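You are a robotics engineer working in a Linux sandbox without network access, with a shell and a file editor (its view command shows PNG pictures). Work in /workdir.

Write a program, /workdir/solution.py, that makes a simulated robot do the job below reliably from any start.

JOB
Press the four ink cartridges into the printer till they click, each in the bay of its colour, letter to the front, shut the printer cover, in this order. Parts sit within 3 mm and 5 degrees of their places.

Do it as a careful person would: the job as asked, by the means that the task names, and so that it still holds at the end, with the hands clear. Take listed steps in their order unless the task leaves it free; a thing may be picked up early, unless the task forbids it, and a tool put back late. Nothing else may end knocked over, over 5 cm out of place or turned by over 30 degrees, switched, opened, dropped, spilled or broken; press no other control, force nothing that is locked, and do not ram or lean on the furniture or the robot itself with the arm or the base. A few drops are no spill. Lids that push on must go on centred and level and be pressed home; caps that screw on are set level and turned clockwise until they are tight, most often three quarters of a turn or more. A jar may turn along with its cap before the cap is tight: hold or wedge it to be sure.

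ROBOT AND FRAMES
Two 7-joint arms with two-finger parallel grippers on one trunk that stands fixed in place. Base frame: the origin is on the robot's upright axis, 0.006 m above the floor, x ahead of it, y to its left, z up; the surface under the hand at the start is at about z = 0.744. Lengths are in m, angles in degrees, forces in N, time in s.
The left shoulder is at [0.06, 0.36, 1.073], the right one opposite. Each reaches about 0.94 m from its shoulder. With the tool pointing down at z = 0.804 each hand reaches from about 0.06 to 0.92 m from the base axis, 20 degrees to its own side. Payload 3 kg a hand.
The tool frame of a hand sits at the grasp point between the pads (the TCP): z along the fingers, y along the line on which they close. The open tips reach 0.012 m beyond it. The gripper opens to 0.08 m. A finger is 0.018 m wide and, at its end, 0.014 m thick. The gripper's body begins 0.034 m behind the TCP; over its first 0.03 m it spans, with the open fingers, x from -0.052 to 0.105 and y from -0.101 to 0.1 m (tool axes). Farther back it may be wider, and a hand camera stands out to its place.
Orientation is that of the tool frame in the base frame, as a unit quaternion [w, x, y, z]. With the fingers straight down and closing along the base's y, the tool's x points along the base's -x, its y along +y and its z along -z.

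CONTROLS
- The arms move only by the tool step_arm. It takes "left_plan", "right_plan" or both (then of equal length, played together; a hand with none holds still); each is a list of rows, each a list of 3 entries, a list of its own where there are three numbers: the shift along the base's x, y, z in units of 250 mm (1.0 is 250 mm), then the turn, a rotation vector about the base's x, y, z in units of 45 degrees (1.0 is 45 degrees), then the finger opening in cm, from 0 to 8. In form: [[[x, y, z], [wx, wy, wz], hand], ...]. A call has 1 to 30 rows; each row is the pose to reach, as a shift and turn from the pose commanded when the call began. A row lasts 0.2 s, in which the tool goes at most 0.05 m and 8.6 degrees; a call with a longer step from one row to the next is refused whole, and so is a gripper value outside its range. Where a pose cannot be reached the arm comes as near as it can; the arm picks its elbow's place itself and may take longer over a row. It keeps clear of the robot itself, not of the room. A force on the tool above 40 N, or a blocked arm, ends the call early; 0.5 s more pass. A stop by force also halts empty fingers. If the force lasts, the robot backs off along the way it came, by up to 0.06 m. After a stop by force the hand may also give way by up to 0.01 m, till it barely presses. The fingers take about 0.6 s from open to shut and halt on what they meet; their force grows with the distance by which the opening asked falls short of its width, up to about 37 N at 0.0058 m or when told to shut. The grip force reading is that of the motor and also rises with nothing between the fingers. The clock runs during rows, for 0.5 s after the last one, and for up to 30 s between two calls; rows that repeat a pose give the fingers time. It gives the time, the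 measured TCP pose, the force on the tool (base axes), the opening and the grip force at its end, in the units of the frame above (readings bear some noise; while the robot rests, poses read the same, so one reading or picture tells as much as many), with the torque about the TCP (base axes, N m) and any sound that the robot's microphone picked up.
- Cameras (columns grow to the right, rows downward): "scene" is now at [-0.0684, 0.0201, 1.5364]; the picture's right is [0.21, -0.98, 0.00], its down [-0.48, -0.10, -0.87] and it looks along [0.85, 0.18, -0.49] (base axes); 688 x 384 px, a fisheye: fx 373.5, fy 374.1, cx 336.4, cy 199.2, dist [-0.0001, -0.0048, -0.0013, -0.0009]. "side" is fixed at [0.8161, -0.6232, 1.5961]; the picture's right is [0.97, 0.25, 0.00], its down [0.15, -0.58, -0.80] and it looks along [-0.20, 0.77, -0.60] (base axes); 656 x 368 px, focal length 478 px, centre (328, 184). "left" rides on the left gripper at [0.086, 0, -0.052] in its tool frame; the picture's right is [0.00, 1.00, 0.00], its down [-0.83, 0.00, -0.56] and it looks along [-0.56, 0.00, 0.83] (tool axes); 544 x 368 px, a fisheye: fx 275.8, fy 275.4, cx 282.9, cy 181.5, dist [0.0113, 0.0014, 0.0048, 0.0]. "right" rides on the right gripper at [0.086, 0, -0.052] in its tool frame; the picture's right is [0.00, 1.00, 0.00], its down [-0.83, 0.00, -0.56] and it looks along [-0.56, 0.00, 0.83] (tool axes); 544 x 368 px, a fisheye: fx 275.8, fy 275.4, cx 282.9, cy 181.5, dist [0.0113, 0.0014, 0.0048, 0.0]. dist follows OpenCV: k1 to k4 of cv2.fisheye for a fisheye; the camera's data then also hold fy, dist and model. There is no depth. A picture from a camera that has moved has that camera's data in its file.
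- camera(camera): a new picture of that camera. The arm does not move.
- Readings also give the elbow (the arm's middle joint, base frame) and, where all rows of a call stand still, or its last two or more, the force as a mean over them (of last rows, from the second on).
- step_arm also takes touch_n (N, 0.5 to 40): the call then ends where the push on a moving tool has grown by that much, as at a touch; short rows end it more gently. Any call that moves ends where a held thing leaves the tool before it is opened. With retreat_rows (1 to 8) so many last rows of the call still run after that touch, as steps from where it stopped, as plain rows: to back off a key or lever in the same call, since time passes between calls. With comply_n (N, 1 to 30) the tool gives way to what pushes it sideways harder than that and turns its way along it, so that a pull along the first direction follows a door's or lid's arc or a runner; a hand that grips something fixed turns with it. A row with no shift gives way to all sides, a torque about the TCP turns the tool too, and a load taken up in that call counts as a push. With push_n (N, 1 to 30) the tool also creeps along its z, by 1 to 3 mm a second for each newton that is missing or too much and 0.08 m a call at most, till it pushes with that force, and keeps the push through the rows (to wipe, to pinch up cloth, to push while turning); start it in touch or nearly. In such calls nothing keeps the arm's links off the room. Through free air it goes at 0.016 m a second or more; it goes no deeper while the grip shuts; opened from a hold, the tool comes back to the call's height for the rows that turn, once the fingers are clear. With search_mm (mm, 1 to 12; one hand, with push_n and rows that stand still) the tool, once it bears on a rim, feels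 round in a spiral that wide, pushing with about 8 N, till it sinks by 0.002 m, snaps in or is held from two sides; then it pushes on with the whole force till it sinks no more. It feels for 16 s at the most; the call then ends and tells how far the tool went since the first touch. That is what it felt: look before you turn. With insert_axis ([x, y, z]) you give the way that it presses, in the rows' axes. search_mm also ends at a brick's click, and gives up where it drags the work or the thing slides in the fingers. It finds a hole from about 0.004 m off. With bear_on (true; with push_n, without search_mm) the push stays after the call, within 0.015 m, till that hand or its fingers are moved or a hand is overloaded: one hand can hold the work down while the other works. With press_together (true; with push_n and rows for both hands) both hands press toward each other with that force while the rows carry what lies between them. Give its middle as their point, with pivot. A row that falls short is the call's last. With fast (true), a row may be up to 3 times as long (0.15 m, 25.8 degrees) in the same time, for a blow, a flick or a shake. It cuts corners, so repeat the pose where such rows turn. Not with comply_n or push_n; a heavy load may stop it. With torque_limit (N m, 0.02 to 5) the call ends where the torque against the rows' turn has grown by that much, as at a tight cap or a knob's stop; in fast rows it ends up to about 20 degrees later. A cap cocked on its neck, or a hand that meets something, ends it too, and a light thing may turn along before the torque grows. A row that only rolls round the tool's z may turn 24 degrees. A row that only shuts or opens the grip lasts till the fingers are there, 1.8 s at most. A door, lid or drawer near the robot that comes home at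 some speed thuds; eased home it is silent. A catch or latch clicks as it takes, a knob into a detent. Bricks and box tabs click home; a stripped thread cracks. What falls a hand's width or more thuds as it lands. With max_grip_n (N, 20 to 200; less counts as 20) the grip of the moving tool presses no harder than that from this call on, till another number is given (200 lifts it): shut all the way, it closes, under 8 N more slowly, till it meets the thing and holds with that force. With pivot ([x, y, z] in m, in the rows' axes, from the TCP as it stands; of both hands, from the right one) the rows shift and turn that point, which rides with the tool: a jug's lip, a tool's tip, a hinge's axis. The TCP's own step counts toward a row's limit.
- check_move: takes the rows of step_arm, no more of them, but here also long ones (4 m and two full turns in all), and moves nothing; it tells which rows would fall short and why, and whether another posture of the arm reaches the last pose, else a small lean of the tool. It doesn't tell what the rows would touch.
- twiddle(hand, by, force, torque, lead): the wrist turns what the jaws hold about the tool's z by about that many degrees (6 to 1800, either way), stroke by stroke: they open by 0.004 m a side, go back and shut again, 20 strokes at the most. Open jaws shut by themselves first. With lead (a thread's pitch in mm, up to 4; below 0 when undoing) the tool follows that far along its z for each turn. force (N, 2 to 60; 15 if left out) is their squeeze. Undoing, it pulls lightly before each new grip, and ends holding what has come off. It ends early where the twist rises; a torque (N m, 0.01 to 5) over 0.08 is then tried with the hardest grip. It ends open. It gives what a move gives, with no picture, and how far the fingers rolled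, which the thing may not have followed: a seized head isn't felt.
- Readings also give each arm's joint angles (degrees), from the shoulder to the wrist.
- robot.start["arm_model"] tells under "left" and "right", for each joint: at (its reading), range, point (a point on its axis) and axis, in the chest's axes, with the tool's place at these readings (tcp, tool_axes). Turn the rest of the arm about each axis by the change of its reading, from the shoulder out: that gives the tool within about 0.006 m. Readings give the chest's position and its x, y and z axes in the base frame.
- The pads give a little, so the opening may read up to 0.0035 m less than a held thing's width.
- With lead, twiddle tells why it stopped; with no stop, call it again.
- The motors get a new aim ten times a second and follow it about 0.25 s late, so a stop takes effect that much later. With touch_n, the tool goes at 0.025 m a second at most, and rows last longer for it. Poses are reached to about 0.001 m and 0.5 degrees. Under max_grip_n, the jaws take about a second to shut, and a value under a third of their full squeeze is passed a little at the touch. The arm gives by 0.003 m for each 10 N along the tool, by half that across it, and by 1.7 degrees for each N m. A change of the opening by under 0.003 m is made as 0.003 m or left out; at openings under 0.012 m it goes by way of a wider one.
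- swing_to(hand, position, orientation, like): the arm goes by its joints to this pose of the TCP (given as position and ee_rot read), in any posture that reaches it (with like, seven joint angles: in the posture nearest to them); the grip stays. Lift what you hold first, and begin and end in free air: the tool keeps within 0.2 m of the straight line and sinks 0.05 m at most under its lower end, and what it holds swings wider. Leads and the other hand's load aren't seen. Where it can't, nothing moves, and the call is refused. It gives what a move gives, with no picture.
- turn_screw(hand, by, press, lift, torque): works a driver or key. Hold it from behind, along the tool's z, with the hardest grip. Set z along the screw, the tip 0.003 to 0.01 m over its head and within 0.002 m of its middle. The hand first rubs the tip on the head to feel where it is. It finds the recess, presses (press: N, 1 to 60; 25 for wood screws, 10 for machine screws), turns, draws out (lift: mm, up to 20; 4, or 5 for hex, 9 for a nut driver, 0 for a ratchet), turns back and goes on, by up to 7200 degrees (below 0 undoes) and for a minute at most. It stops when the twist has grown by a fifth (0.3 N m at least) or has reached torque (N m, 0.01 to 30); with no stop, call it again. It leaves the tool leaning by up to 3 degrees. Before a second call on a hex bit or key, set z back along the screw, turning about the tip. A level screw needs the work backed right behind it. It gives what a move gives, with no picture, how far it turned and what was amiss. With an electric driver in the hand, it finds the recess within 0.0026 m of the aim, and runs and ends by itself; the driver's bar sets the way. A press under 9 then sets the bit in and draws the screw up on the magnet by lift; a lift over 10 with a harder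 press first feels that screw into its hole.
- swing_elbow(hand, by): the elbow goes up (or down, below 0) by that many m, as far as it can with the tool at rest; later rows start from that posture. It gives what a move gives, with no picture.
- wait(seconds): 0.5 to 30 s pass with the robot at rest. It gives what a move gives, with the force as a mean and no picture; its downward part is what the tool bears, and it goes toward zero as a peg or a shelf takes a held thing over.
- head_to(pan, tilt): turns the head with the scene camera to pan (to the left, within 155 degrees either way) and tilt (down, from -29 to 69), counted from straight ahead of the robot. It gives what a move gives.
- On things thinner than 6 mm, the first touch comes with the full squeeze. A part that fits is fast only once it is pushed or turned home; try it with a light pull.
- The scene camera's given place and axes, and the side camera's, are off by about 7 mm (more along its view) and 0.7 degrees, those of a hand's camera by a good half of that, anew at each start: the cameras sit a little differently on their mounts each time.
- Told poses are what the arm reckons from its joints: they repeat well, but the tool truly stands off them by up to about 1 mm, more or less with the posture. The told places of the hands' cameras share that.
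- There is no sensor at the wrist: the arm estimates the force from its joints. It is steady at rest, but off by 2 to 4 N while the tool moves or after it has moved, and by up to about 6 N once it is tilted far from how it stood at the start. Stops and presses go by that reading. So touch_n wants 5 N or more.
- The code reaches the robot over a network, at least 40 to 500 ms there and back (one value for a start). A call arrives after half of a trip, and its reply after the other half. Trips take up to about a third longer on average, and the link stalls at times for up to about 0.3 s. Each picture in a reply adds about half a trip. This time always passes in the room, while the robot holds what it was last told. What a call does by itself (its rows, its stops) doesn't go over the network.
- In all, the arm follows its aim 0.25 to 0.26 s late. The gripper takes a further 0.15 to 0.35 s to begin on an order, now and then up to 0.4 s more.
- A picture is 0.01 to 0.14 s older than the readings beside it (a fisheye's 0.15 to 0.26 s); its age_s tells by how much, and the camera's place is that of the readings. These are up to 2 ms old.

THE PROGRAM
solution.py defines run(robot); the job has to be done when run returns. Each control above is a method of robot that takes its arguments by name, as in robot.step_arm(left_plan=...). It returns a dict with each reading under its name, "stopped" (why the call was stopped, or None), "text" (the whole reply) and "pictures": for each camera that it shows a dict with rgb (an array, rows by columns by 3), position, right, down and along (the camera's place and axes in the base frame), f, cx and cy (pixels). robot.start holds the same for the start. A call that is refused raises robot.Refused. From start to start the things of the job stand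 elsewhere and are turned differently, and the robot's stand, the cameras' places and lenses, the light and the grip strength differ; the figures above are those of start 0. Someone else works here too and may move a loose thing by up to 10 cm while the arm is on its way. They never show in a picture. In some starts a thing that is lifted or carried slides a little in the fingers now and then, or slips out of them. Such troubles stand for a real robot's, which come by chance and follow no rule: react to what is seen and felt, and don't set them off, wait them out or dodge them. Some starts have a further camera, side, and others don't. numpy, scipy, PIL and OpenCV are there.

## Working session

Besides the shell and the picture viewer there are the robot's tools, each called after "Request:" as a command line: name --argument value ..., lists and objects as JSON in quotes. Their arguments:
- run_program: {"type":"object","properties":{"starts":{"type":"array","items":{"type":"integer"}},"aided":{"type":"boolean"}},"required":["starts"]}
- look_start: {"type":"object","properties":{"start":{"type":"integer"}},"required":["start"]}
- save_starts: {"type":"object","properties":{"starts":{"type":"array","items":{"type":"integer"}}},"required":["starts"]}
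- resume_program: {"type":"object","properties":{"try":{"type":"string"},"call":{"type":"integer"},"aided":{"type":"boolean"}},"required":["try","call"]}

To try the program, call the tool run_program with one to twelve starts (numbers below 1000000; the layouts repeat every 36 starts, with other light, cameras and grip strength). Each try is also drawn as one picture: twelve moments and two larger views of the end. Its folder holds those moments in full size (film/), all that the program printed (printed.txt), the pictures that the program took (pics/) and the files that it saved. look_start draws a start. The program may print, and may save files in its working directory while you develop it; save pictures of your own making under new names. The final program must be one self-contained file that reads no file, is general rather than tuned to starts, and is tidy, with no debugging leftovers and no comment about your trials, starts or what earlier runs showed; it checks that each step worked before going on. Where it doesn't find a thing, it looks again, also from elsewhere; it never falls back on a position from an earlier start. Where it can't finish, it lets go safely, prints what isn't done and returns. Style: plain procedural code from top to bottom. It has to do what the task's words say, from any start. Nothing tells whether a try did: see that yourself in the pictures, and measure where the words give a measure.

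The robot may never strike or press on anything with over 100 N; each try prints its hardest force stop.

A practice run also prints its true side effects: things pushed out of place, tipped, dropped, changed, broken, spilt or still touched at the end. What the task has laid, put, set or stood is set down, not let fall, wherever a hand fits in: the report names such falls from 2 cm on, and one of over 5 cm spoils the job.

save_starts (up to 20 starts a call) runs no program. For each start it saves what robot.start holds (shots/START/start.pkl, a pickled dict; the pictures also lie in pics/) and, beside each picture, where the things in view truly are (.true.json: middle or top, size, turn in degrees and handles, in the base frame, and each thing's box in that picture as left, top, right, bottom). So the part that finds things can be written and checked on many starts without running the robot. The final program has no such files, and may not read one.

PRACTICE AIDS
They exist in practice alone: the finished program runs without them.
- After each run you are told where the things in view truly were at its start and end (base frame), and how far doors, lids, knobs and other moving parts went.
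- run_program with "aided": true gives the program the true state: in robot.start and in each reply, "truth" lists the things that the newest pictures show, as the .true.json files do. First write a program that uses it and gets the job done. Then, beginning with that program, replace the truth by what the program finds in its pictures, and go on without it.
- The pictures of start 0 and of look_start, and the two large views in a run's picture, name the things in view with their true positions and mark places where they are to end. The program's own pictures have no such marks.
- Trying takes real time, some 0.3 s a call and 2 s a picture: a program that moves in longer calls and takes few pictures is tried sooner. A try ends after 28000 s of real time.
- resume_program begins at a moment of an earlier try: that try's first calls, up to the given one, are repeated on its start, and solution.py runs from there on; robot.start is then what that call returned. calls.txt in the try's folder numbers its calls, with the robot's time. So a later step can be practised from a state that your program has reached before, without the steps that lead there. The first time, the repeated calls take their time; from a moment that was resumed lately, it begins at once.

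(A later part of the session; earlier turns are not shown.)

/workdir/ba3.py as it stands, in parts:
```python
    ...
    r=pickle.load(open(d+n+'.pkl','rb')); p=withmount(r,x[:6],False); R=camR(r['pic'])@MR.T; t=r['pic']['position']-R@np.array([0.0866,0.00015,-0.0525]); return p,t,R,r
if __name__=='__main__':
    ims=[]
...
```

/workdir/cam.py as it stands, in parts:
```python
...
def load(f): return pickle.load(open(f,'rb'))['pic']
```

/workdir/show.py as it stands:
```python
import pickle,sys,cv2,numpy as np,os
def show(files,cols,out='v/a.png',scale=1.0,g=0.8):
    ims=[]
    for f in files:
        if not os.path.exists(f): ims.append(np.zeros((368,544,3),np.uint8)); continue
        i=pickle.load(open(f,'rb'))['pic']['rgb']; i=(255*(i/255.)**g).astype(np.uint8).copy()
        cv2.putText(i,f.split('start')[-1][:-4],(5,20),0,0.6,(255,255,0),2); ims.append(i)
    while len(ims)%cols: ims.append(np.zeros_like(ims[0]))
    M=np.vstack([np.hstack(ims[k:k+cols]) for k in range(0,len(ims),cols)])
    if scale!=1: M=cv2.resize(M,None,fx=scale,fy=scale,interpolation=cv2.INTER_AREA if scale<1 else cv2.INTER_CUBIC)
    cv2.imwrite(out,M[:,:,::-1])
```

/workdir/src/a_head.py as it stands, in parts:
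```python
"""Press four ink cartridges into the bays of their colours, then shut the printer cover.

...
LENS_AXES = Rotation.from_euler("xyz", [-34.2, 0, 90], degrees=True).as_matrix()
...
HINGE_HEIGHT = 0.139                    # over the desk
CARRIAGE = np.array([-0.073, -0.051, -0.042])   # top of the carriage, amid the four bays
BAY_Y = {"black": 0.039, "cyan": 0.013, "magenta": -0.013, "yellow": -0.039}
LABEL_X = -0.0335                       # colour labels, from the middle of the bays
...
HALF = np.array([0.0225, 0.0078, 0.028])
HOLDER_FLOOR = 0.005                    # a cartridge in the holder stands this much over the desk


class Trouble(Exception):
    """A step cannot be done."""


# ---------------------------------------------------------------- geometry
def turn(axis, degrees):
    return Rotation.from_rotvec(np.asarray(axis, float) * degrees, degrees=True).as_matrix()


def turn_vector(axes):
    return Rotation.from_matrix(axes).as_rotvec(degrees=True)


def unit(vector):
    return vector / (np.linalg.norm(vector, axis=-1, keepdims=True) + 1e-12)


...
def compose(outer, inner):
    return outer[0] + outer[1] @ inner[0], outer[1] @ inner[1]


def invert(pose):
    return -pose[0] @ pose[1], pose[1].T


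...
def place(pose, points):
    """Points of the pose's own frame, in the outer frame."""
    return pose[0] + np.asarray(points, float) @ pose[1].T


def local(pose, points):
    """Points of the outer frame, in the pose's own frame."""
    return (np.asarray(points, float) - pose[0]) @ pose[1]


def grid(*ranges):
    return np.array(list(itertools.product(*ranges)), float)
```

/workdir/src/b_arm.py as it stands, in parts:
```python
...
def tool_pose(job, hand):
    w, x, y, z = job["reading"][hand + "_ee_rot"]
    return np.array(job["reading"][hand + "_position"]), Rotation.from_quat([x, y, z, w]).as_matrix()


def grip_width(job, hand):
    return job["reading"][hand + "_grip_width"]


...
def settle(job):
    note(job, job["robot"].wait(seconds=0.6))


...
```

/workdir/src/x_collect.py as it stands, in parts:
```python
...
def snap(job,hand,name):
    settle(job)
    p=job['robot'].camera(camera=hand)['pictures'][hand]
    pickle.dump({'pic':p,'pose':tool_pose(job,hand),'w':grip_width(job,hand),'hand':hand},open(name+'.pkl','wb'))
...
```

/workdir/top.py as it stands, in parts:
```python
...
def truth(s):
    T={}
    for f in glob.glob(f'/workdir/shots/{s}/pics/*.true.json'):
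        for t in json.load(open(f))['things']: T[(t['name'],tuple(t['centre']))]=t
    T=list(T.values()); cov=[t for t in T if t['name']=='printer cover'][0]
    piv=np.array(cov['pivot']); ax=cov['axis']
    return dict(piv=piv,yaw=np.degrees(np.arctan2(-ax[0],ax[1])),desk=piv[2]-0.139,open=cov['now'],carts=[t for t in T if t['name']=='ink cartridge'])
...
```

View /workdir/v/a.png

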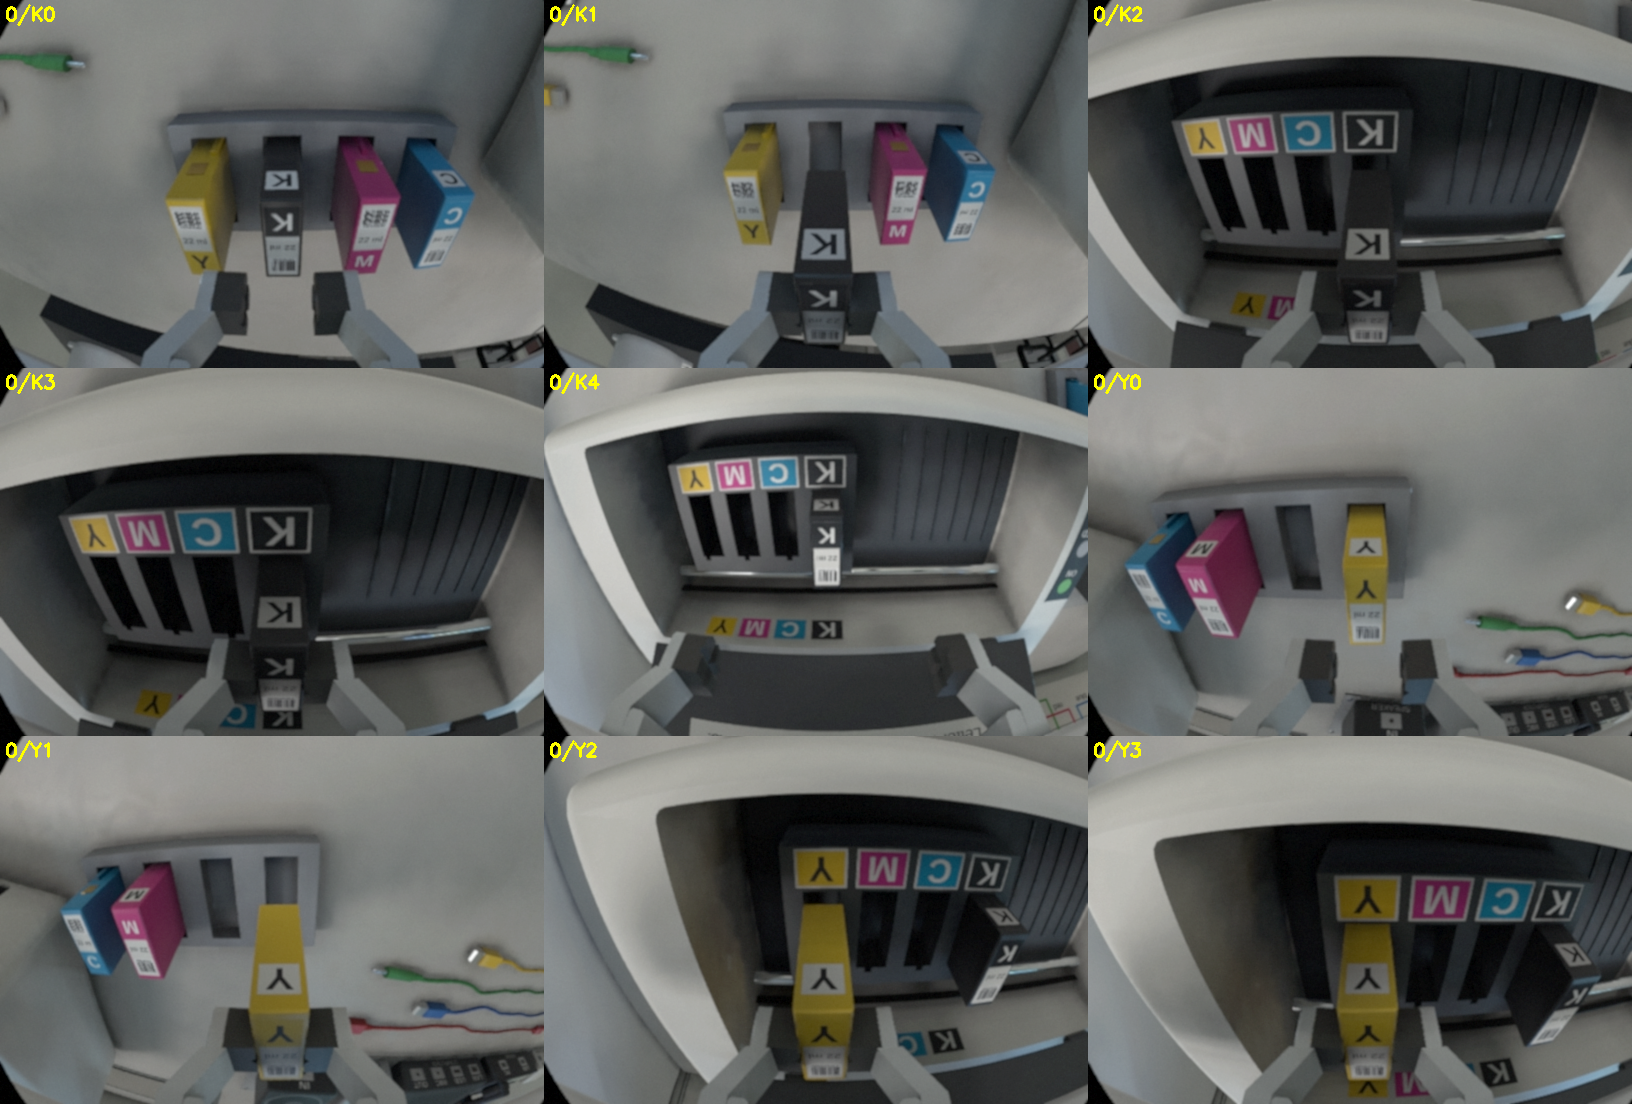

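```bash
cd /workdir && python -c "
import pickle,glob,numpy as np
exec(open('src/a_head.py').read())
np.set_printoptions(precision=2,suppress=True,linewidth=200)
for s in range(12):
    out={'left':[],'right':[]}
    for f in sorted(glob.glob(f'runs/007_start{s}/*.pkl')):
        r=pickle.load(open(f,'rb')); p=r['pic']; C=np.stack([p['right'],p['down'],p['along']],1)
        out[r['hand']].append(np.r_[local(r['pose'],p['position'])*1000,turn_vector(r['pose'][1].T@C@LENS_AXES.T),r['w']*1000])
    print(s,*[(np.mean(o,0),np.std(o,0)) for o in out.values()])
print({k:v for k,v in p.items() if k!='rgb'})
" | sed 's/array//g'
```

```text
0 (([ 86.41,   0.66, -51.42,   0.01,   0.01,   0.03,  79.9 ]), ([0.18, 0.06, 0.19, 0.05, 0.06, 0.03, 0.  ])) (([ 86.61,   0.16, -52.41,  -0.02,   0.03,   0.  ,  79.9 ]), ([0.16, 0.13, 0.09, 0.05, 0.03, 0.04, 0.  ]))
1 (([ 86.4 ,   0.57, -51.52,   0.04,  -0.12,  -0.09,  80.1 ]), ([0.13, 0.13, 0.23, 0.08, 0.04, 0.05, 0.  ])) (([ 86.67,   0.14, -52.61,   0.06,  -0.12,  -0.11,  80.1 ]), ([0.17, 0.13, 0.18, 0.06, 0.08, 0.04, 0.  ]))
2 (([ 86.42,   0.6 , -51.32,  -0.03,  -0.08,   0.06,  80.1 ]), ([0.18, 0.19, 0.14, 0.05, 0.05, 0.03, 0.  ])) (([ 86.63,   0.1 , -52.49,  -0.02,  -0.05,   0.07,  80.1 ]), ([0.13, 0.09, 0.14, 0.05, 0.04, 0.04, 0.  ]))
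3 (([ 86.34,   0.49, -51.4 ,   0.03,   0.06,  -0.05,  80.1 ]), ([0.25, 0.14, 0.13, 0.03, 0.02, 0.03, 0.  ])) (([ 86.72,   0.18, -52.49,   0.02,   0.04,  -0.01,  80.1 ]), ([0.2 , 0.14, 0.18, 0.03, 0.04, 0.04, 0.  ]))
4 (([ 86.36,   0.58, -51.39,   0.02,  -0.06,  -0.02,  80.  ]), ([0.13, 0.06, 0.12, 0.06, 0.03, 0.03, 0.  ])) (([ 86.71,   0.05, -52.58,  -0.02,  -0.04,  -0.  ,  80.  ]), ([0.13, 0.08, 0.07, 0.04, 0.03, 0.04, 0.  ]))
5 (([ 86.44,   0.46, -51.33,  -0.05,  -0.02,   0.02,  80.  ]), ([0.08, 0.21, 0.14, 0.04, 0.06, 0.04, 0.  ])) (([ 86.68,   0.06, -52.51,  -0.02,  -0.05,   0.02,  80.  ]), ([0.11, 0.15, 0.18, 0.06, 0.06, 0.05, 0.  ]))
6 (([ 83.7 ,   0.59, -47.48,  -0.03,  -0.  ,   0.07,  80.  ]), ([0.22, 0.08, 0.07, 0.05, 0.02, 0.03, 0.  ])) (([ 86.67,   0.1 , -52.48,   0.02,  -0.01,   0.06,  80.  ]), ([0.11, 0.17, 0.15, 0.03, 0.04, 0.06, 0.  ]))
7 (([ 86.37,   0.61, -51.44,   0.02,  -0.02,   0.08,  80.  ]), ([0.15, 0.18, 0.13, 0.04, 0.05, 0.06, 0.  ])) (([ 86.55,   0.11, -52.52,   0.03,   0.02,   0.09,  80.  ]), ([0.08, 0.18, 0.12, 0.05, 0.05, 0.05, 0.  ]))
8 (([ 86.3 ,   0.58, -51.39,   0.13,  -0.01,  -0.01,  80.1 ]), ([0.04, 0.08, 0.29, 0.06, 0.07, 0.05, 0.  ])) (([ 86.66,   0.16, -52.52,   0.14,   0.05,  -0.02,  80.1 ]), ([0.14, 0.11, 0.14, 0.07, 0.09, 0.05, 0.  ]))
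9 (([ 86.37,   0.58, -51.37,  -0.05,   0.01,   0.01,  79.9 ]), ([0.12, 0.11, 0.06, 0.06, 0.06, 0.03, 0.  ])) (([ 86.66,   0.2 , -52.52,  -0.04,  -0.02,   0.01,  79.9 ]), ([0.24, 0.14, 0.21, 0.06, 0.04, 0.04, 0.  ]))
10 (([ 86.39,   0.64, -51.42,  -0.05,   0.  ,  -0.02,  80.  ]), ([0.27, 0.11, 0.15, 0.02, 0.04, 0.05, 0.  ])) (([ 86.66,   0.07, -52.47,  -0.05,  -0.01,  -0.  ,  80.  ]), ([0.17, 0.14, 0.1 , 0.04, 0.03, 0.07, 0.  ]))
11 (([ 86.46,   0.51, -51.43,  -0.09,   0.01,  -0.06,  80.1 ]), ([0.12, 0.25, 0.17, 0.06, 0.04, 0.03, 0.  ])) (([ 86.63,   0.13, -52.51,  -0.08,  -0.04,  -0.  ,  80.1 ]), ([0.11, 0.19, 0.14, 0.04, 0.04, 0.03, 0.  ]))
{'position': ([ 0.58, -0.25,  1.2 ]), 'right': ([-0.,  1.,  0.]), 'down': ([0.93, 0.  , 0.38]), 'along': ([ 0.38,  0.  , -0.93]), 'f': 275.8, 'cx': 282.9, 'cy': 181.5, 'fy': 275.4, 'dist': ([0.01, 0.  , 0.  , 0.  ]), 'model': 'fisheye', 'age_s': 0.23}
```

```bash
cd /workdir && cat > src/c_see.py <<'EOF'


# ---------------------------------------------------------------- fitting outlines to pictures

def develop(job, hand, picture, tool, width):
    """A hand camera's picture, white-balanced, with the pose of the tool and of the camera."""
    told = np.array(picture["position"]), np.stack([picture[key] for key in ("right", "down", "along")], 1)
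    job["mount"].setdefault(hand, (local(tool, told[0]), LENS_AXES))
    rgb = cv2.GaussianBlur(picture["rgb"].astype(np.float32), (0, 0), 0.7)
    rgb /= np.percentile(rgb, 75, axis=(0, 1)).astype(np.float32)
    return {"rgb": rgb, "lens": picture, "tool": tool, "width": width, "camera": compose(tool, job["mount"][hand])}


def photograph(job, hand):
    settle(job)
    picture = job["robot"].camera(camera=hand)["pictures"][hand]
    return develop(job, hand, picture, tool_pose(job, hand), grip_width(job, hand))


def project(shot, points):
    """Pixels of points of the base frame in a fisheye picture."""
    lens, seen = shot["lens"], local(shot["camera"], points)
    off_axis = np.hypot(seen[..., 0], seen[..., 1]) + 1e-12
    angle = np.arctan2(off_axis, seen[..., 2])
    scale = angle * np.polyval([*lens["dist"][::-1], 1], angle ** 2) / off_axis
    return seen[..., :2] * scale[..., None] * [lens["f"], lens["fy"]] + [lens["cx"], lens["cy"]]


def sample(image, pixels, outside=0):
    """The image's values at a two-dimensional array of pixels."""
    return cv2.remap(image, pixels.astype(np.float32), None, cv2.INTER_LINEAR, borderValue=(outside,) * 3)


def edge(start, end, inward, facing, contrast, rim=False):
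    """Samples along an edge. Going inward, the colour changes by contrast. A rim counts only as a silhouette."""
    count = max(3, int(np.linalg.norm(np.subtract(end, start)) / 0.003))
    points = np.linspace(start, end, 2 * count + 1)[1::2]
    return np.hstack([points, np.tile(np.r_[inward, facing, contrast, rim], (count, 1))])


def rectangle(middle, half, facing, contrast, rim=False):
    """The four edges of a rectangle that is square to the axes."""
    first, second = np.eye(3)[np.abs(facing) < 0.5]
    sides = [(sign * across, along) for across, along in ((first, second), (second, first)) for sign in (1, -1)]
    return np.vstack([edge(middle - (inward + along) * half, middle - (inward - along) * half,
                           inward, facing, contrast, rim) for inward, along in sides])


def visible(shot, pose, edges):
    toward = unit(local(pose, shot["camera"][0]) - edges[:, :3])
    shown = (np.sum(toward * edges[:, 6:9], 1) > 0.15) & (np.sum(toward * edges[:, 3:6], 1) > edges[:, 12] - 1)
    pixels = project(shot, place(pose, edges[:, :3]))
    return edges[shown & np.all((pixels > 8) & (pixels < np.array(shot["rgb"].shape[1::-1]) - 8), 1)]


def nudged(pose, change):
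    return compose(pose, (change[:3], turn(change[3:], 1)))


def edge_misses(shot, pose, edges, reach):
    """How far each edge sample lies from the picture's edge, how clear that is, and how the pose moves it."""
    points, inward = edges[:, :3], edges[:, 3:6]
    pixels = project(shot, place(pose, points))
    along = project(shot, place(pose, points + 1e-4 * np.cross(inward, edges[:, 6:9]))) - pixels
    across = unit(along[:, ::-1] * [1, -1])
    across *= np.sign(np.sum(across * (project(shot, place(pose, points + 1e-4 * inward)) - pixels), 1))[:, None]
    steps = np.arange(-reach - 1.5, reach + 1.6, 0.5)
    colours = sample(shot["rgb"], pixels[:, None] + steps[:, None] * across[:, None])
    level = np.einsum("nsc,nc->ns", colours, edges[:, 9:12])
    rise = level[:, 4:] - level[:, :-4]
    best = 1 + np.argmax((rise * np.exp(-0.5 * (steps[2:-2] / reach) ** 2))[:, 1:-1], 1)
    before, peak, after = (rise[np.arange(len(rise)), best + k] for k in (-1, 0, 1))
    miss = steps[best + 2] + np.clip(0.25 * (after - before) / np.maximum(2 * peak - before - after, 1e-6), -1, 1)
    clear = np.clip(peak / (0.03 + 0.1 * colours.mean((1, 2))) - 0.3, 0, 1)
    slopes = [np.sum((project(shot, place(nudged(pose, step), points)) - pixels) * across, 1) / 1e-5
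              for step in 1e-5 * np.eye(6)]
    return miss, clear, np.stack(slopes, 1)


def fit(sights, pose, spread, reaches=(6, 4, 3, 2, 2)):
    """Refine a pose, known to within spread (shifts, then turns), from pairs of a picture and edges in it.

    Returns the pose and the share of the edges that the pictures bear out.
    """
    change, support = np.zeros(6), 0.0
    for reach in reaches:
        now = nudged(pose, change)
        shown = [(shot, visible(shot, now, edges)) for shot, edges in sights]
        found = [edge_misses(shot, now, edges, reach) for shot, edges in shown if len(edges)]
        if not found:
            return pose, 0.0
        miss, clear, slopes = (np.concatenate(part) for part in zip(*found))
        stiffness, step = np.diag(4 / np.square(spread)), np.zeros(6)
        for tolerance in (reach, reach / 2, reach / 4):
            weighted = slopes.T * clear / (1 + ((miss - slopes @ step) / tolerance) ** 2)
            step = np.linalg.solve(weighted @ slopes + stiffness, weighted @ miss - stiffness @ change)
        change += step
        support = np.mean(clear * (np.abs(miss - slopes @ step) < 1.2))
    return nudged(pose, change), support
EOF
cat > dev.py <<'EOF'
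import pickle,glob,os,sys,time,json,re
for _f in sorted(glob.glob('/workdir/src/[a-w]_*.py')): exec(compile(open(_f).read(),_f,'exec'))
np.set_printoptions(precision=2,suppress=True,linewidth=200)
def truth(s):
    T={}
    for f in glob.glob(f'/workdir/shots/{s}/pics/*.true.json'):
        for t in json.load(open(f))['things']: T[(t['name'],tuple(t['centre']))]=t
    T=list(T.values()); cov=[t for t in T if t['name']=='printer cover'][0]
    piv=np.array(cov['pivot']); ax=cov['axis']; yaw=np.degrees(np.arctan2(-ax[0],ax[1]))
    return dict(P=(piv,turn(Z,yaw)),piv=piv,yaw=yaw,desk=piv[2]-0.139,open=cov['now'],carts=[t for t in T if t['name']=='ink cartridge'])
def load(job,f):
    r=pickle.load(open(f,'rb')); s=develop(job,r['hand'],r['pic'],r['pose'],r['w']); s['hand']=r['hand']; return s
def u8(rgb,g=0.7,k=200): return np.clip(k*np.clip(rgb,0,9)**g,0,255).astype(np.uint8).copy()
def ortho(shot,pose,ur,vr,res,u=X,v=Y):
    a=np.arange(ur[0],ur[1]+1e-9,res); b=np.arange(vr[0],vr[1]+1e-9,res)
    return sample(shot['rgb'],project(shot,place(pose,a[None,:,None]*u+b[:,None,None]*v)))
def ticks(img,ur,vr,res,step=10,col=(255,255,0)):
    for a in range(int(np.ceil(ur[0]*1000/step))*step,int(ur[1]*1000)+1,step):
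        x=int(round((a/1000-ur[0])/res)); cv2.line(img,(x,0),(x,8),col,1); cv2.putText(img,str(a),(x+2,20),0,0.4,col,1)
    for b in range(int(np.ceil(vr[0]*1000/step))*step,int(vr[1]*1000)+1,step):
        y=int(round((b/1000-vr[0])/res)); cv2.line(img,(0,y),(8,y),col,1); cv2.putText(img,str(b),(10,y+4),0,0.4,col,1)
    return img
def overlay(shot,items,zoom=3,size=None,label=''):
    im=cv2.resize(u8(shot['rgb']),None,fx=zoom,fy=zoom,interpolation=cv2.INTER_CUBIC); allp=[]
    for pose,edges in items:
        px=(project(shot,place(pose,visible(shot,pose,edges)[:,:3]))+0.5)*zoom-0.5; allp.append(px)
        for p in px: cv2.circle(im,(int(p[0]*16),int(p[1]*16)),16,(255,0,0),-1,cv2.LINE_AA,4)
    if size:
        allp=np.vstack(allp); c=(allp.min(0)+allp.max(0))/2 if len(allp) else np.array([272,184])*zoom
        im=cv2.getRectSubPix(im,size,(float(round(c[0])),float(round(c[1]))))
    cv2.putText(im,label,(3,16),0,0.5,(0,255,0),1); return im
def tile(ims,cols,out='/workdir/v/a.png'):
    ims=list(ims)
    while len(ims)%cols: ims.append(np.zeros_like(ims[0]))
    cv2.imwrite(out,np.vstack([np.hstack(ims[k:k+cols]) for k in range(0,len(ims),cols)])[:,:,::-1])
EOF
cat > ba5.py <<'EOF'
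from dev import *
GREY=np.ones(3)/3
INK={'cyan':np.array([-1,.5,.5]),'magenta':np.array([.5,-1,.5]),'yellow':np.array([.5,.5,-1]),'black':-GREY}
def car_edges():
    E=[]
    for c,y in BAY_Y.items():
        E.append(rectangle(np.array([LABEL_X,y,0]),np.array([.009,.011,0]),Z,GREY))
        E.append(rectangle(np.array([0,y,0]),np.array([.023,.00825,0]),Z,-3*GREY))
    return np.vstack(E)
def ba(shots,mount,pose,E):
    for reach in (14,10,8,6,4,3,2,2,2):
        R=[];M=[];W=[]
        for s in shots:
            s['camera']=compose(s['tool'],mount); e=visible(s,pose,E)
            if not len(e): continue
            m,c,J=edge_misses(s,pose,e,reach)
            # mount slopes: moving camera by d == moving object by -d
            K=np.zeros((6,6))
            for k,d in enumerate(1e-5*np.eye(6)):
                cam=nudged(s['camera'],d); eq=compose(s['camera'],compose(invert(cam),pose)); r=compose(invert(pose),eq)
                K[:,k]=np.r_[r[0],turn_vector(r[1])]/1e-5
            R.append(np.hstack([J,J@K]));M.append(m);W.append(c)
        J=np.vstack(R);m=np.concatenate(M);c=np.concatenate(W); st=np.zeros(12)
        for tol in (reach,reach/2,reach/4):
            w=c/(1+((m-J@st)/tol)**2); st=np.linalg.solve((J.T*w)@J+np.diag([1,1,1,1e6,1e6,1e-3,1,1,1,1e-2,1e-2,1e-2]),(J.T*w)@m)
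        pose=nudged(pose,st[:6]); mount=nudged(mount,st[6:])
    for s in shots: s['camera']=compose(s['tool'],mount)
    r=m-J@st
    return mount,pose,np.median(np.abs(r)),np.mean(np.abs(r)<1.2)
if __name__=='__main__':
    E=car_edges(); out={}; O=[]
    for s in range(12):
        job={'mount':{}}; t=truth(s); shots=[load(job,f) for f in sorted(glob.glob(f'runs/007_start{s}/p?.pkl'))]
        pose=compose(t['P'],(CARRIAGE,np.eye(3))); best=None
        for dx,dy in grid([-.006,0,.006],[-.004,.004]):
            m0=job['mount']['right']; r=ba(shots,(m0[0]+[dx,dy,0],m0[1]),pose,E)
            if best is None or r[3]>best[3]: best=r
        m,p,a,b=best; out[s]=(m,p)
        for sh in shots: sh['camera']=compose(sh['tool'],m)
        print(s,(m[0]-m0[0])*1000,turn_vector(m[1]@LENS_AXES.T),local(t['P'],p[0])*1000,turn_vector(t['P'][1].T@p[1])[2].round(2),round(a,2),round(b,2))
        p1,_=fit([(shots[1],E)],p,[.002]*3+[.01,.01,.5])
        O.append(ortho(shots[1],p1,(-.065,.065),(-.05,.045),0.0001,Y,X))
    pickle.dump(out,open('ba5.pkl','wb'))
    tile([ticks(u8(np.mean(O,0),0.6,255),(-.065,.065),(-.05,.045),0.0001,5)],1)
EOF
time python ba5.py
```

```text
0 [-5.33  1.23  6.94] [-0.03  0.31  0.01] [-73.43 -51.08 -41.85] -0.08 0.58 0.85
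1 [ 3.49 -5.95 -1.59] [-0.49 -0.48  0.15] [-74.27 -51.55 -42.34] -0.38 0.43 0.93
2 [5.51 2.89 2.69] [-0.19 -0.64 -0.2 ] [-74.24 -51.78 -43.25] -0.19 0.39 0.95
3 [-3.25 -1.62  1.81] [-0.08  0.27  0.1 ] [-73.72 -50.14 -42.05] -0.2 0.43 0.92
4 [-5.14 -3.72  5.36] [ 0.04 -0.01  0.13] [-73.02 -50.83 -42.73] -0.31 0.52 0.87
5 [ 0.69 -0.58 -2.42] [-0.22  0.03 -0.51] [-73.98 -50.46 -42.03] -0.05 0.36 0.95
6 [-2.78  1.72  3.21] [ 0.33 -0.56 -0.78] [-73.88 -50.31 -41.83] -0.06 0.37 0.96
7 [-4.47 -3.38  2.54] [ 0.05  0.02 -0.3 ] [-73.28 -51.53 -42.83] -0.3 0.48 0.9
8 [-5.53 -1.24  6.8 ] [-0.21 -0.16  0.08] [-73.8  -50.31 -40.94] 0.06 0.52 0.86
9 [ 0.93 -1.09  2.81] [-0.23  0.26  0.65] [-73.69 -50.03 -41.75] -0.18 0.42 0.92
10 [ 0.84 -1.67  5.33] [-0.15  0.04 -0.13] [-73.38 -50.66 -42.21] 0.09 0.46 0.91
11 [-3.77  2.31  1.94] [-0.04 -0.13  0.08] [-74.12 -51.2  -41.99] -0.16 0.36 0.96
real	0m7.586s
user	0m7.314s
sys	0m0.509s
```

View /workdir/v/a.png

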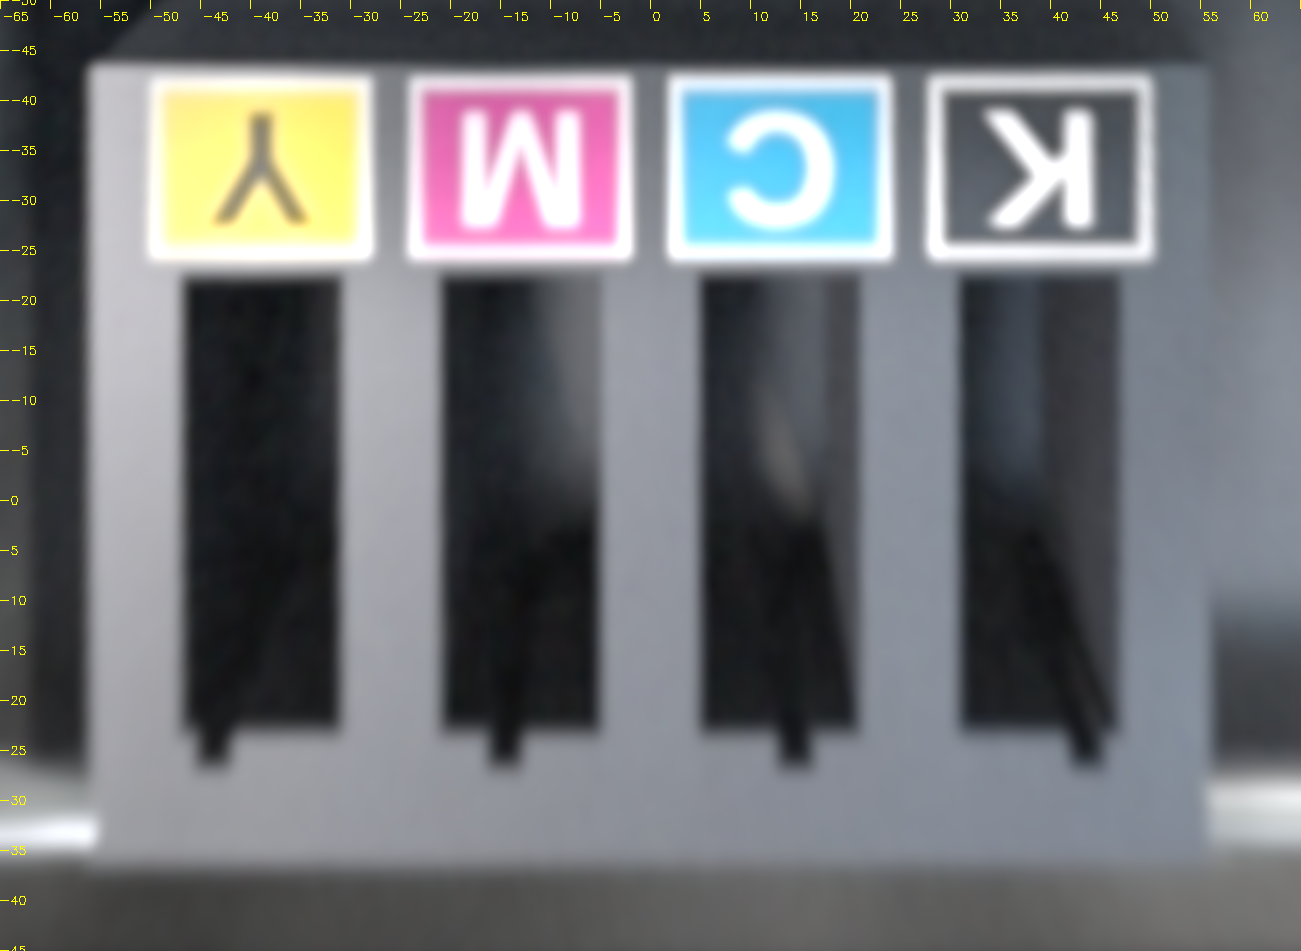

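```bash
cd /workdir && cat > fg.py <<'EOF'
from dev import *
B=pickle.load(open('ba5.pkl','rb')); O=[];O2=[]
ur=(0.030,0.075);vr=(-0.035,0.02)
for s in range(12):
    job={'mount':{'right':B[s][0]}}; shots=[load(job,f) for f in sorted(glob.glob(f'runs/007_start{s}/*.pkl')) if os.path.basename(f)[0] in 'pf' or 'survey' in f]
    for sh in shots:
        pose=compose(sh['tool'],(np.array([0.009,0,0]),np.eye(3)))
        O.append(ortho(sh,pose,ur,vr,0.0001,Y,Z)); O2.append(ortho(sh,pose,ur,vr,0.0001,-Y,Z))
tile([ticks(u8(np.median(o,0),0.6,255),ur,vr,0.0001,5) for o in (O,O2)]+[ticks(u8(np.std(O,0),0.6,255),ur,vr,0.0001,5)],3)
ims=[]
for s in range(12):
    job={'mount':{'right':B[s][0]}}; sh=load(job,f'runs/007_start{s}/front.pkl')
    pose=compose(sh['tool'],(np.array([0.009,0,0]),np.eye(3)))
    ims+=[u8(ortho(sh,pose,ur,vr,0.00022,sg*Y,Z),0.6,230) for sg in (1,-1)]
tile(ims,8,'v/b.png')
EOF
python fg.py
```

```text
(no output)
```

View /workdir/v/a.png

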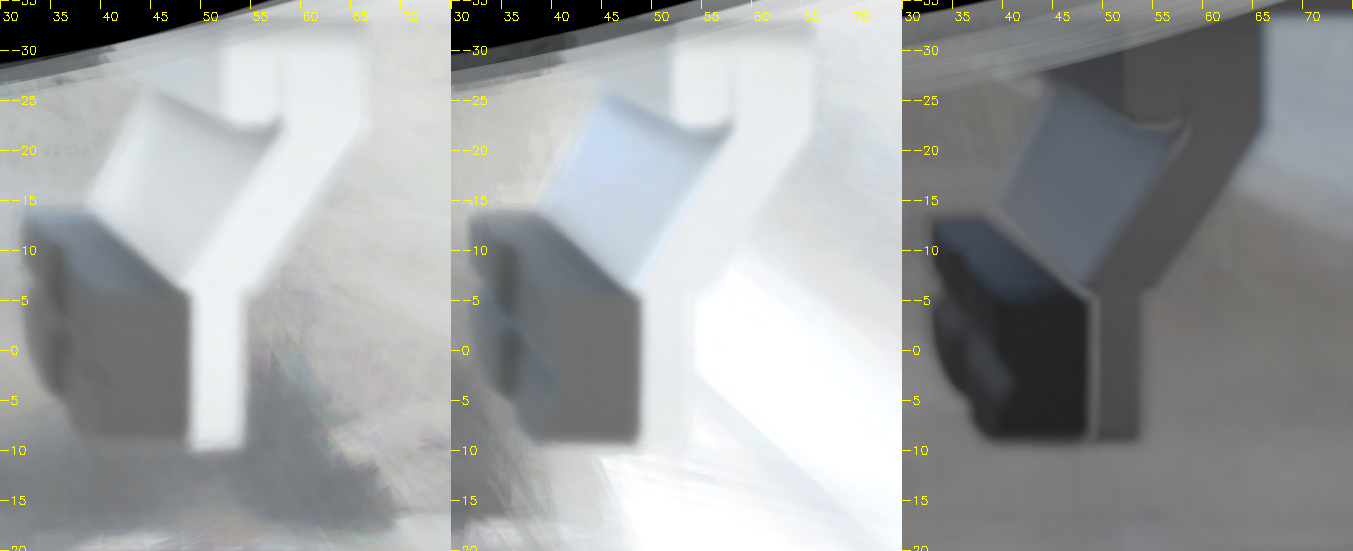

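View /workdir/v/b.png

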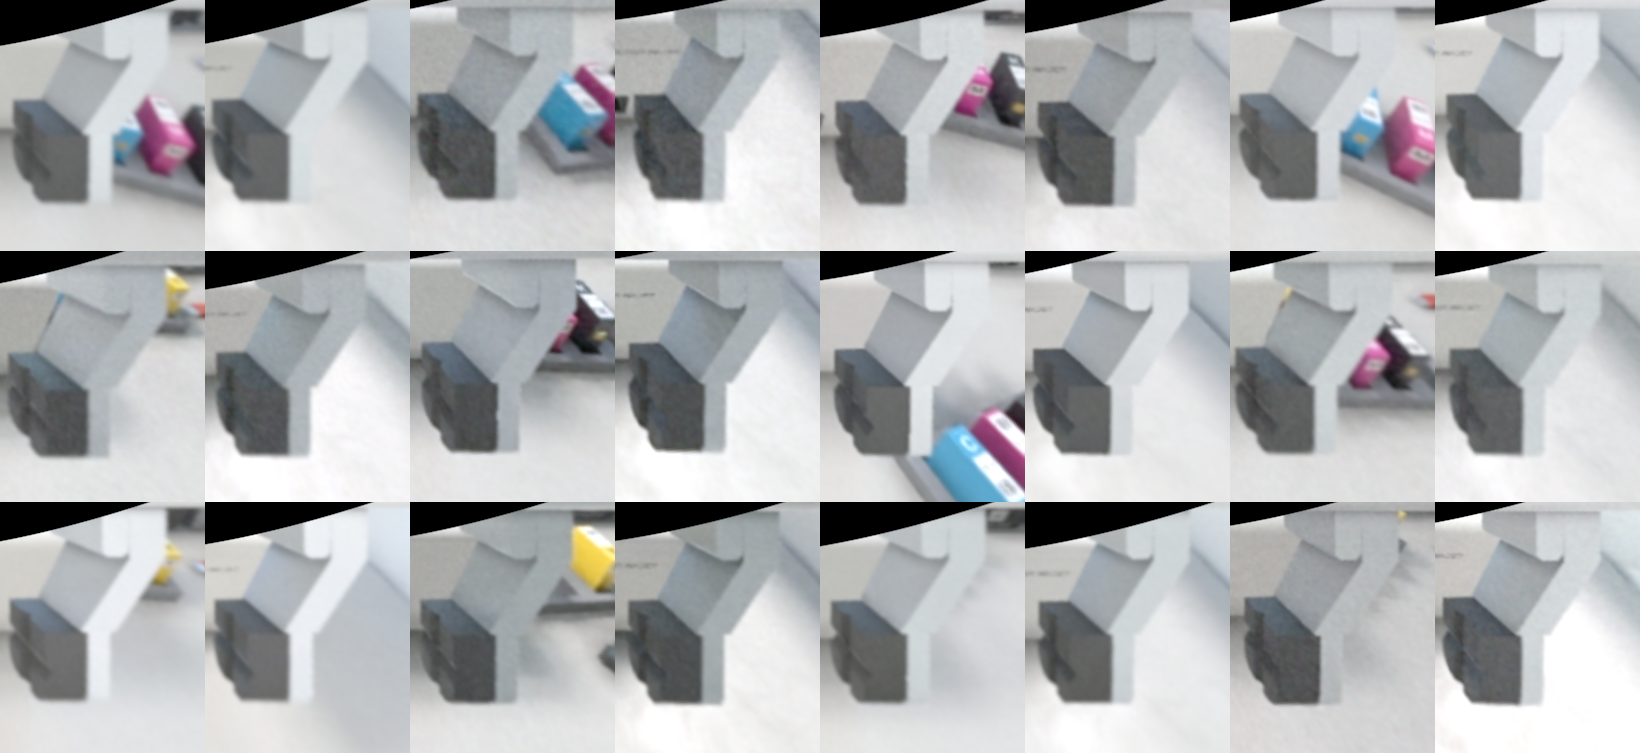

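```bash
cd /workdir
python - <<'EOF'
import re
p='/workdir/src/a_head.py'; s=open(p).read()
s=s.replace('''HOLDER_FLOOR = 0.005                    # a cartridge in the holder stands this much over the desk
''','''HOLDER_FLOOR = 0.005                    # a cartridge in the holder stands this much over the desk

# Weights of red, green and blue that bring out each colour.
BRIGHT = np.ones(3) / 3
INK = {"black": -BRIGHT, "cyan": np.array([-1, 0.5, 0.5]),
       "magenta": np.array([0.5, -1, 0.5]), "yellow": np.array([0.5, 0.5, -1])}
''').replace("[-0.073, -0.051, -0.042]","[-0.0734, -0.051, -0.042]")
open(p,'w').write(s)
EOF
cat >> src/c_see.py <<'EOF'


def agreement(shots, edges, positions, axes, gap):
    """For each position: the edge samples whose two sides, gap apart, show the contrast, less those that don't."""
    total = np.zeros(len(positions))
    points, inward, facing = (edges[:, k:k + 3] @ axes.T for k in (0, 3, 6))
    for shot in shots:
        toward = unit(shot["camera"][0] - positions)
        shown = (toward @ facing.T > 0.15) & (toward @ inward.T > edges[:, 12] - 1)
        used = shown.any(0)
        if used.any():
            inner, outer = (sample(shot["rgb"], project(shot, positions[:, None] + (points + side * inward)[used]),
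                                   np.nan) for side in (gap / 2, -gap / 2))
            rise = np.sum((inner - outer) * edges[used, 9:12], 2) / (0.05 + 0.2 * (inner + outer) @ BRIGHT)
            total += np.nansum((np.tanh(rise) - 0.35) * shown[:, used], 1)
    return total


def best_poses(shots, edges, positions, orientations, gap, count=1):
    """Of all pairs of a position and an orientation, those that agree best with the pictures."""
    scores = np.array([agreement(shots, edges, positions, axes, gap) for axes in orientations])
    best = []
    while len(best) < count and np.isfinite(scores.max()):
        row, column = np.unravel_index(scores.argmax(), scores.shape)
        best.append((positions[column], orientations[row]))
        scores[:, np.linalg.norm(positions - positions[column], axis=1) < 0.02] = -np.inf
    return best


def finger_edges(width):
    """The outline of the dark finger pads, in the tool frame."""
    edges = []
    for side in (1, -1):
        back, front = side * (width / 2 + 0.009), side * (width / 2 + 0.001)
        edges += [edge([0.009, back, -0.005], [0.009, back, 0.009], -side * Y, X, -BRIGHT),
                  edge([0.009, back, -0.0057], [-0.009, back, -0.0057], -side * Y, -Z, -BRIGHT),
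                  edge([0.009, back, 0.0095], [0.009, front, 0.0095], -Z, X, -BRIGHT),
                  edge([-0.009, back, -0.0057], [-0.009, front, -0.0057], X, -Z, -BRIGHT)]
    return np.vstack(edges)


def calibrate(job, hand, shots):
    """Find how the camera sits on the hand from the fingers in its pictures. Returns whether they were seen."""
    mount, edges = job["mount"][hand], finger_edges(shots[0]["width"])
    views = [dict(shot, camera=mount) for shot in shots]
    fingers, = best_poses(views, edges, grid(*[np.arange(-0.012, 0.0121, 0.001)] * 3), [np.eye(3)], 0.002)
    fingers, support = fit([(view, edges) for view in views], fingers, [0.005] * 3 + [0.5] * 3, (3, 2, 2, 2))
    if support < 0.5:
        return False
    job["mount"][hand] = compose(invert(fingers), mount)
    for shot in shots:
        shot["camera"] = compose(shot["tool"], job["mount"][hand])
    return True
EOF
cat > t3.py <<'EOF'
from dev import *
from ba5 import car_edges
B=pickle.load(open('ba5.pkl','rb')); ims=[]; R=[]
for s in range(12):
    job={'mount':{}}; t=truth(s); t0=time.time()
    shots=[load(job,f'runs/007_start{s}/{n}.pkl') for n in ('survey','front')]
    ok=calibrate(job,'right',shots); m=job['mount']['right']
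    err=[(place(m,local(B[s][0],p))-p)*1000 for p in ([0,0,0],[0,0,0.07])]
    sh=load(job,f'runs/007_start{s}/p1.pkl')
    p,sup=fit([(sh,car_edges())],B[s][1],[.005]*3+[.3,.3,2])
    r=np.r_[local(B[s][1],p[0])*1000,turn_vector(B[s][1][1].T@p[1])[2],local(t['P'],p[0])*1000,turn_vector(t['P'][1].T@p[1])[2]]; R.append(np.r_[err[0],r])
    L=[load(job,f) for f in sorted(glob.glob(f'runs/007_start{s}/s[01].pkl'))]; m0=job['mount']['left']; okl=calibrate(job,'left',L)
    print(s,ok,err[0],turn_vector(m[1]@B[s][0][1].T),r,okl,(job['mount']['left'][0]-m0[0])*1000,round(time.time()-t0,1))
    ims.append(overlay(L[0],[(L[0]['tool'],finger_edges(L[0]['width']))],2,(760,170),str(s)))
print(np.mean(R,0),np.std(R,0)); tile(ims,2)
EOF
python t3.py
```

```text
0 True [ 0.28 -0.46 -0.68] [-0.04 -0.29  0.04] [  0.14  -0.4    0.53  -0.08 -73.29 -51.47 -41.32  -0.15] True [ 2.43 -3.64 -1.56] 0.4
1 True [ 0.32  0.23 -0.27] [ 0.31  0.48 -0.05] [ -0.47  -0.13  -0.15   0.11 -74.75 -51.67 -42.49  -0.26] True [ 0.02 -4.23 -7.42] 0.3
2 True [ 0.06  0.35 -1.1 ] [0.25 0.63 0.17] [ -0.46   0.02   0.82  -0.02 -74.69 -51.76 -42.43  -0.21] True [-5.2   0.65  6.61] 0.3
3 True [ 0.52 -0.21 -0.33] [-0.   -0.26 -0.04] [ -0.04  -0.16   0.25   0.08 -73.76 -50.3  -41.8   -0.12] True [-2.1   1.4  -3.17] 0.3
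4 True [ 0.44 -0.55 -1.73] [-0.07  0.04 -0.12] [ -0.5   -0.44   1.74   0.08 -73.52 -51.27 -40.99  -0.23] True [-0.83  1.31 -1.24] 0.3
5 True [ 0.08  0.41 -0.08] [ 0.3  -0.03  0.47] [  0.2   -0.06  -0.05  -0.39 -73.78 -50.52 -42.08  -0.44] True [ 1.67 -2.29  3.41] 0.3
6 True [-0.04 -0.33 -0.79] [0.01 0.54 0.59] [ -0.21  -0.49   0.43  -0.66 -74.09 -50.8  -41.4   -0.72] True [  9.4    5.15 -12.17] 0.3
7 True [ 0.61  0.3  -1.2 ] [ 0.2  -0.02  0.16] [ -0.45   0.     1.1   -0.09 -73.73 -51.53 -41.72  -0.39] True [ 3.61  3.05 -2.23] 0.3
8 True [ 0.62 -0.34 -0.19] [ 0.12  0.17 -0.03] [ -0.6   -0.43  -0.01   0.1  -74.4  -50.74 -40.95   0.16] True [ 3.52  0.9  -5.75] 0.3
9 True [ 0.37 -0.02 -0.48] [ 0.01 -0.25 -0.54] [  0.     0.08   0.39   0.58 -73.69 -49.95 -41.36   0.4 ] True [-2.74 -0.49  4.41] 0.3
10 True [ 0.14  0.06 -0.25] [ 0.11 -0.04  0.17] [  0.08  -0.08   0.05  -0.14 -73.3  -50.74 -42.16  -0.05] True [-6.04  0.35  6.79] 0.3
11 True [-0.02 -0.42 -0.4 ] [ 0.01  0.13 -0.07] [  0.09  -0.42   0.29   0.04 -74.03 -51.62 -41.7   -0.12] True [-1.43 -1.3   4.01] 0.3
[  0.28  -0.08  -0.62  -0.18  -0.21   0.45  -0.03 -73.92 -51.03 -41.7   -0.18] [0.23 0.33 0.48 0.28 0.2  0.52 0.28 0.47 0.57 0.5  0.27]
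```

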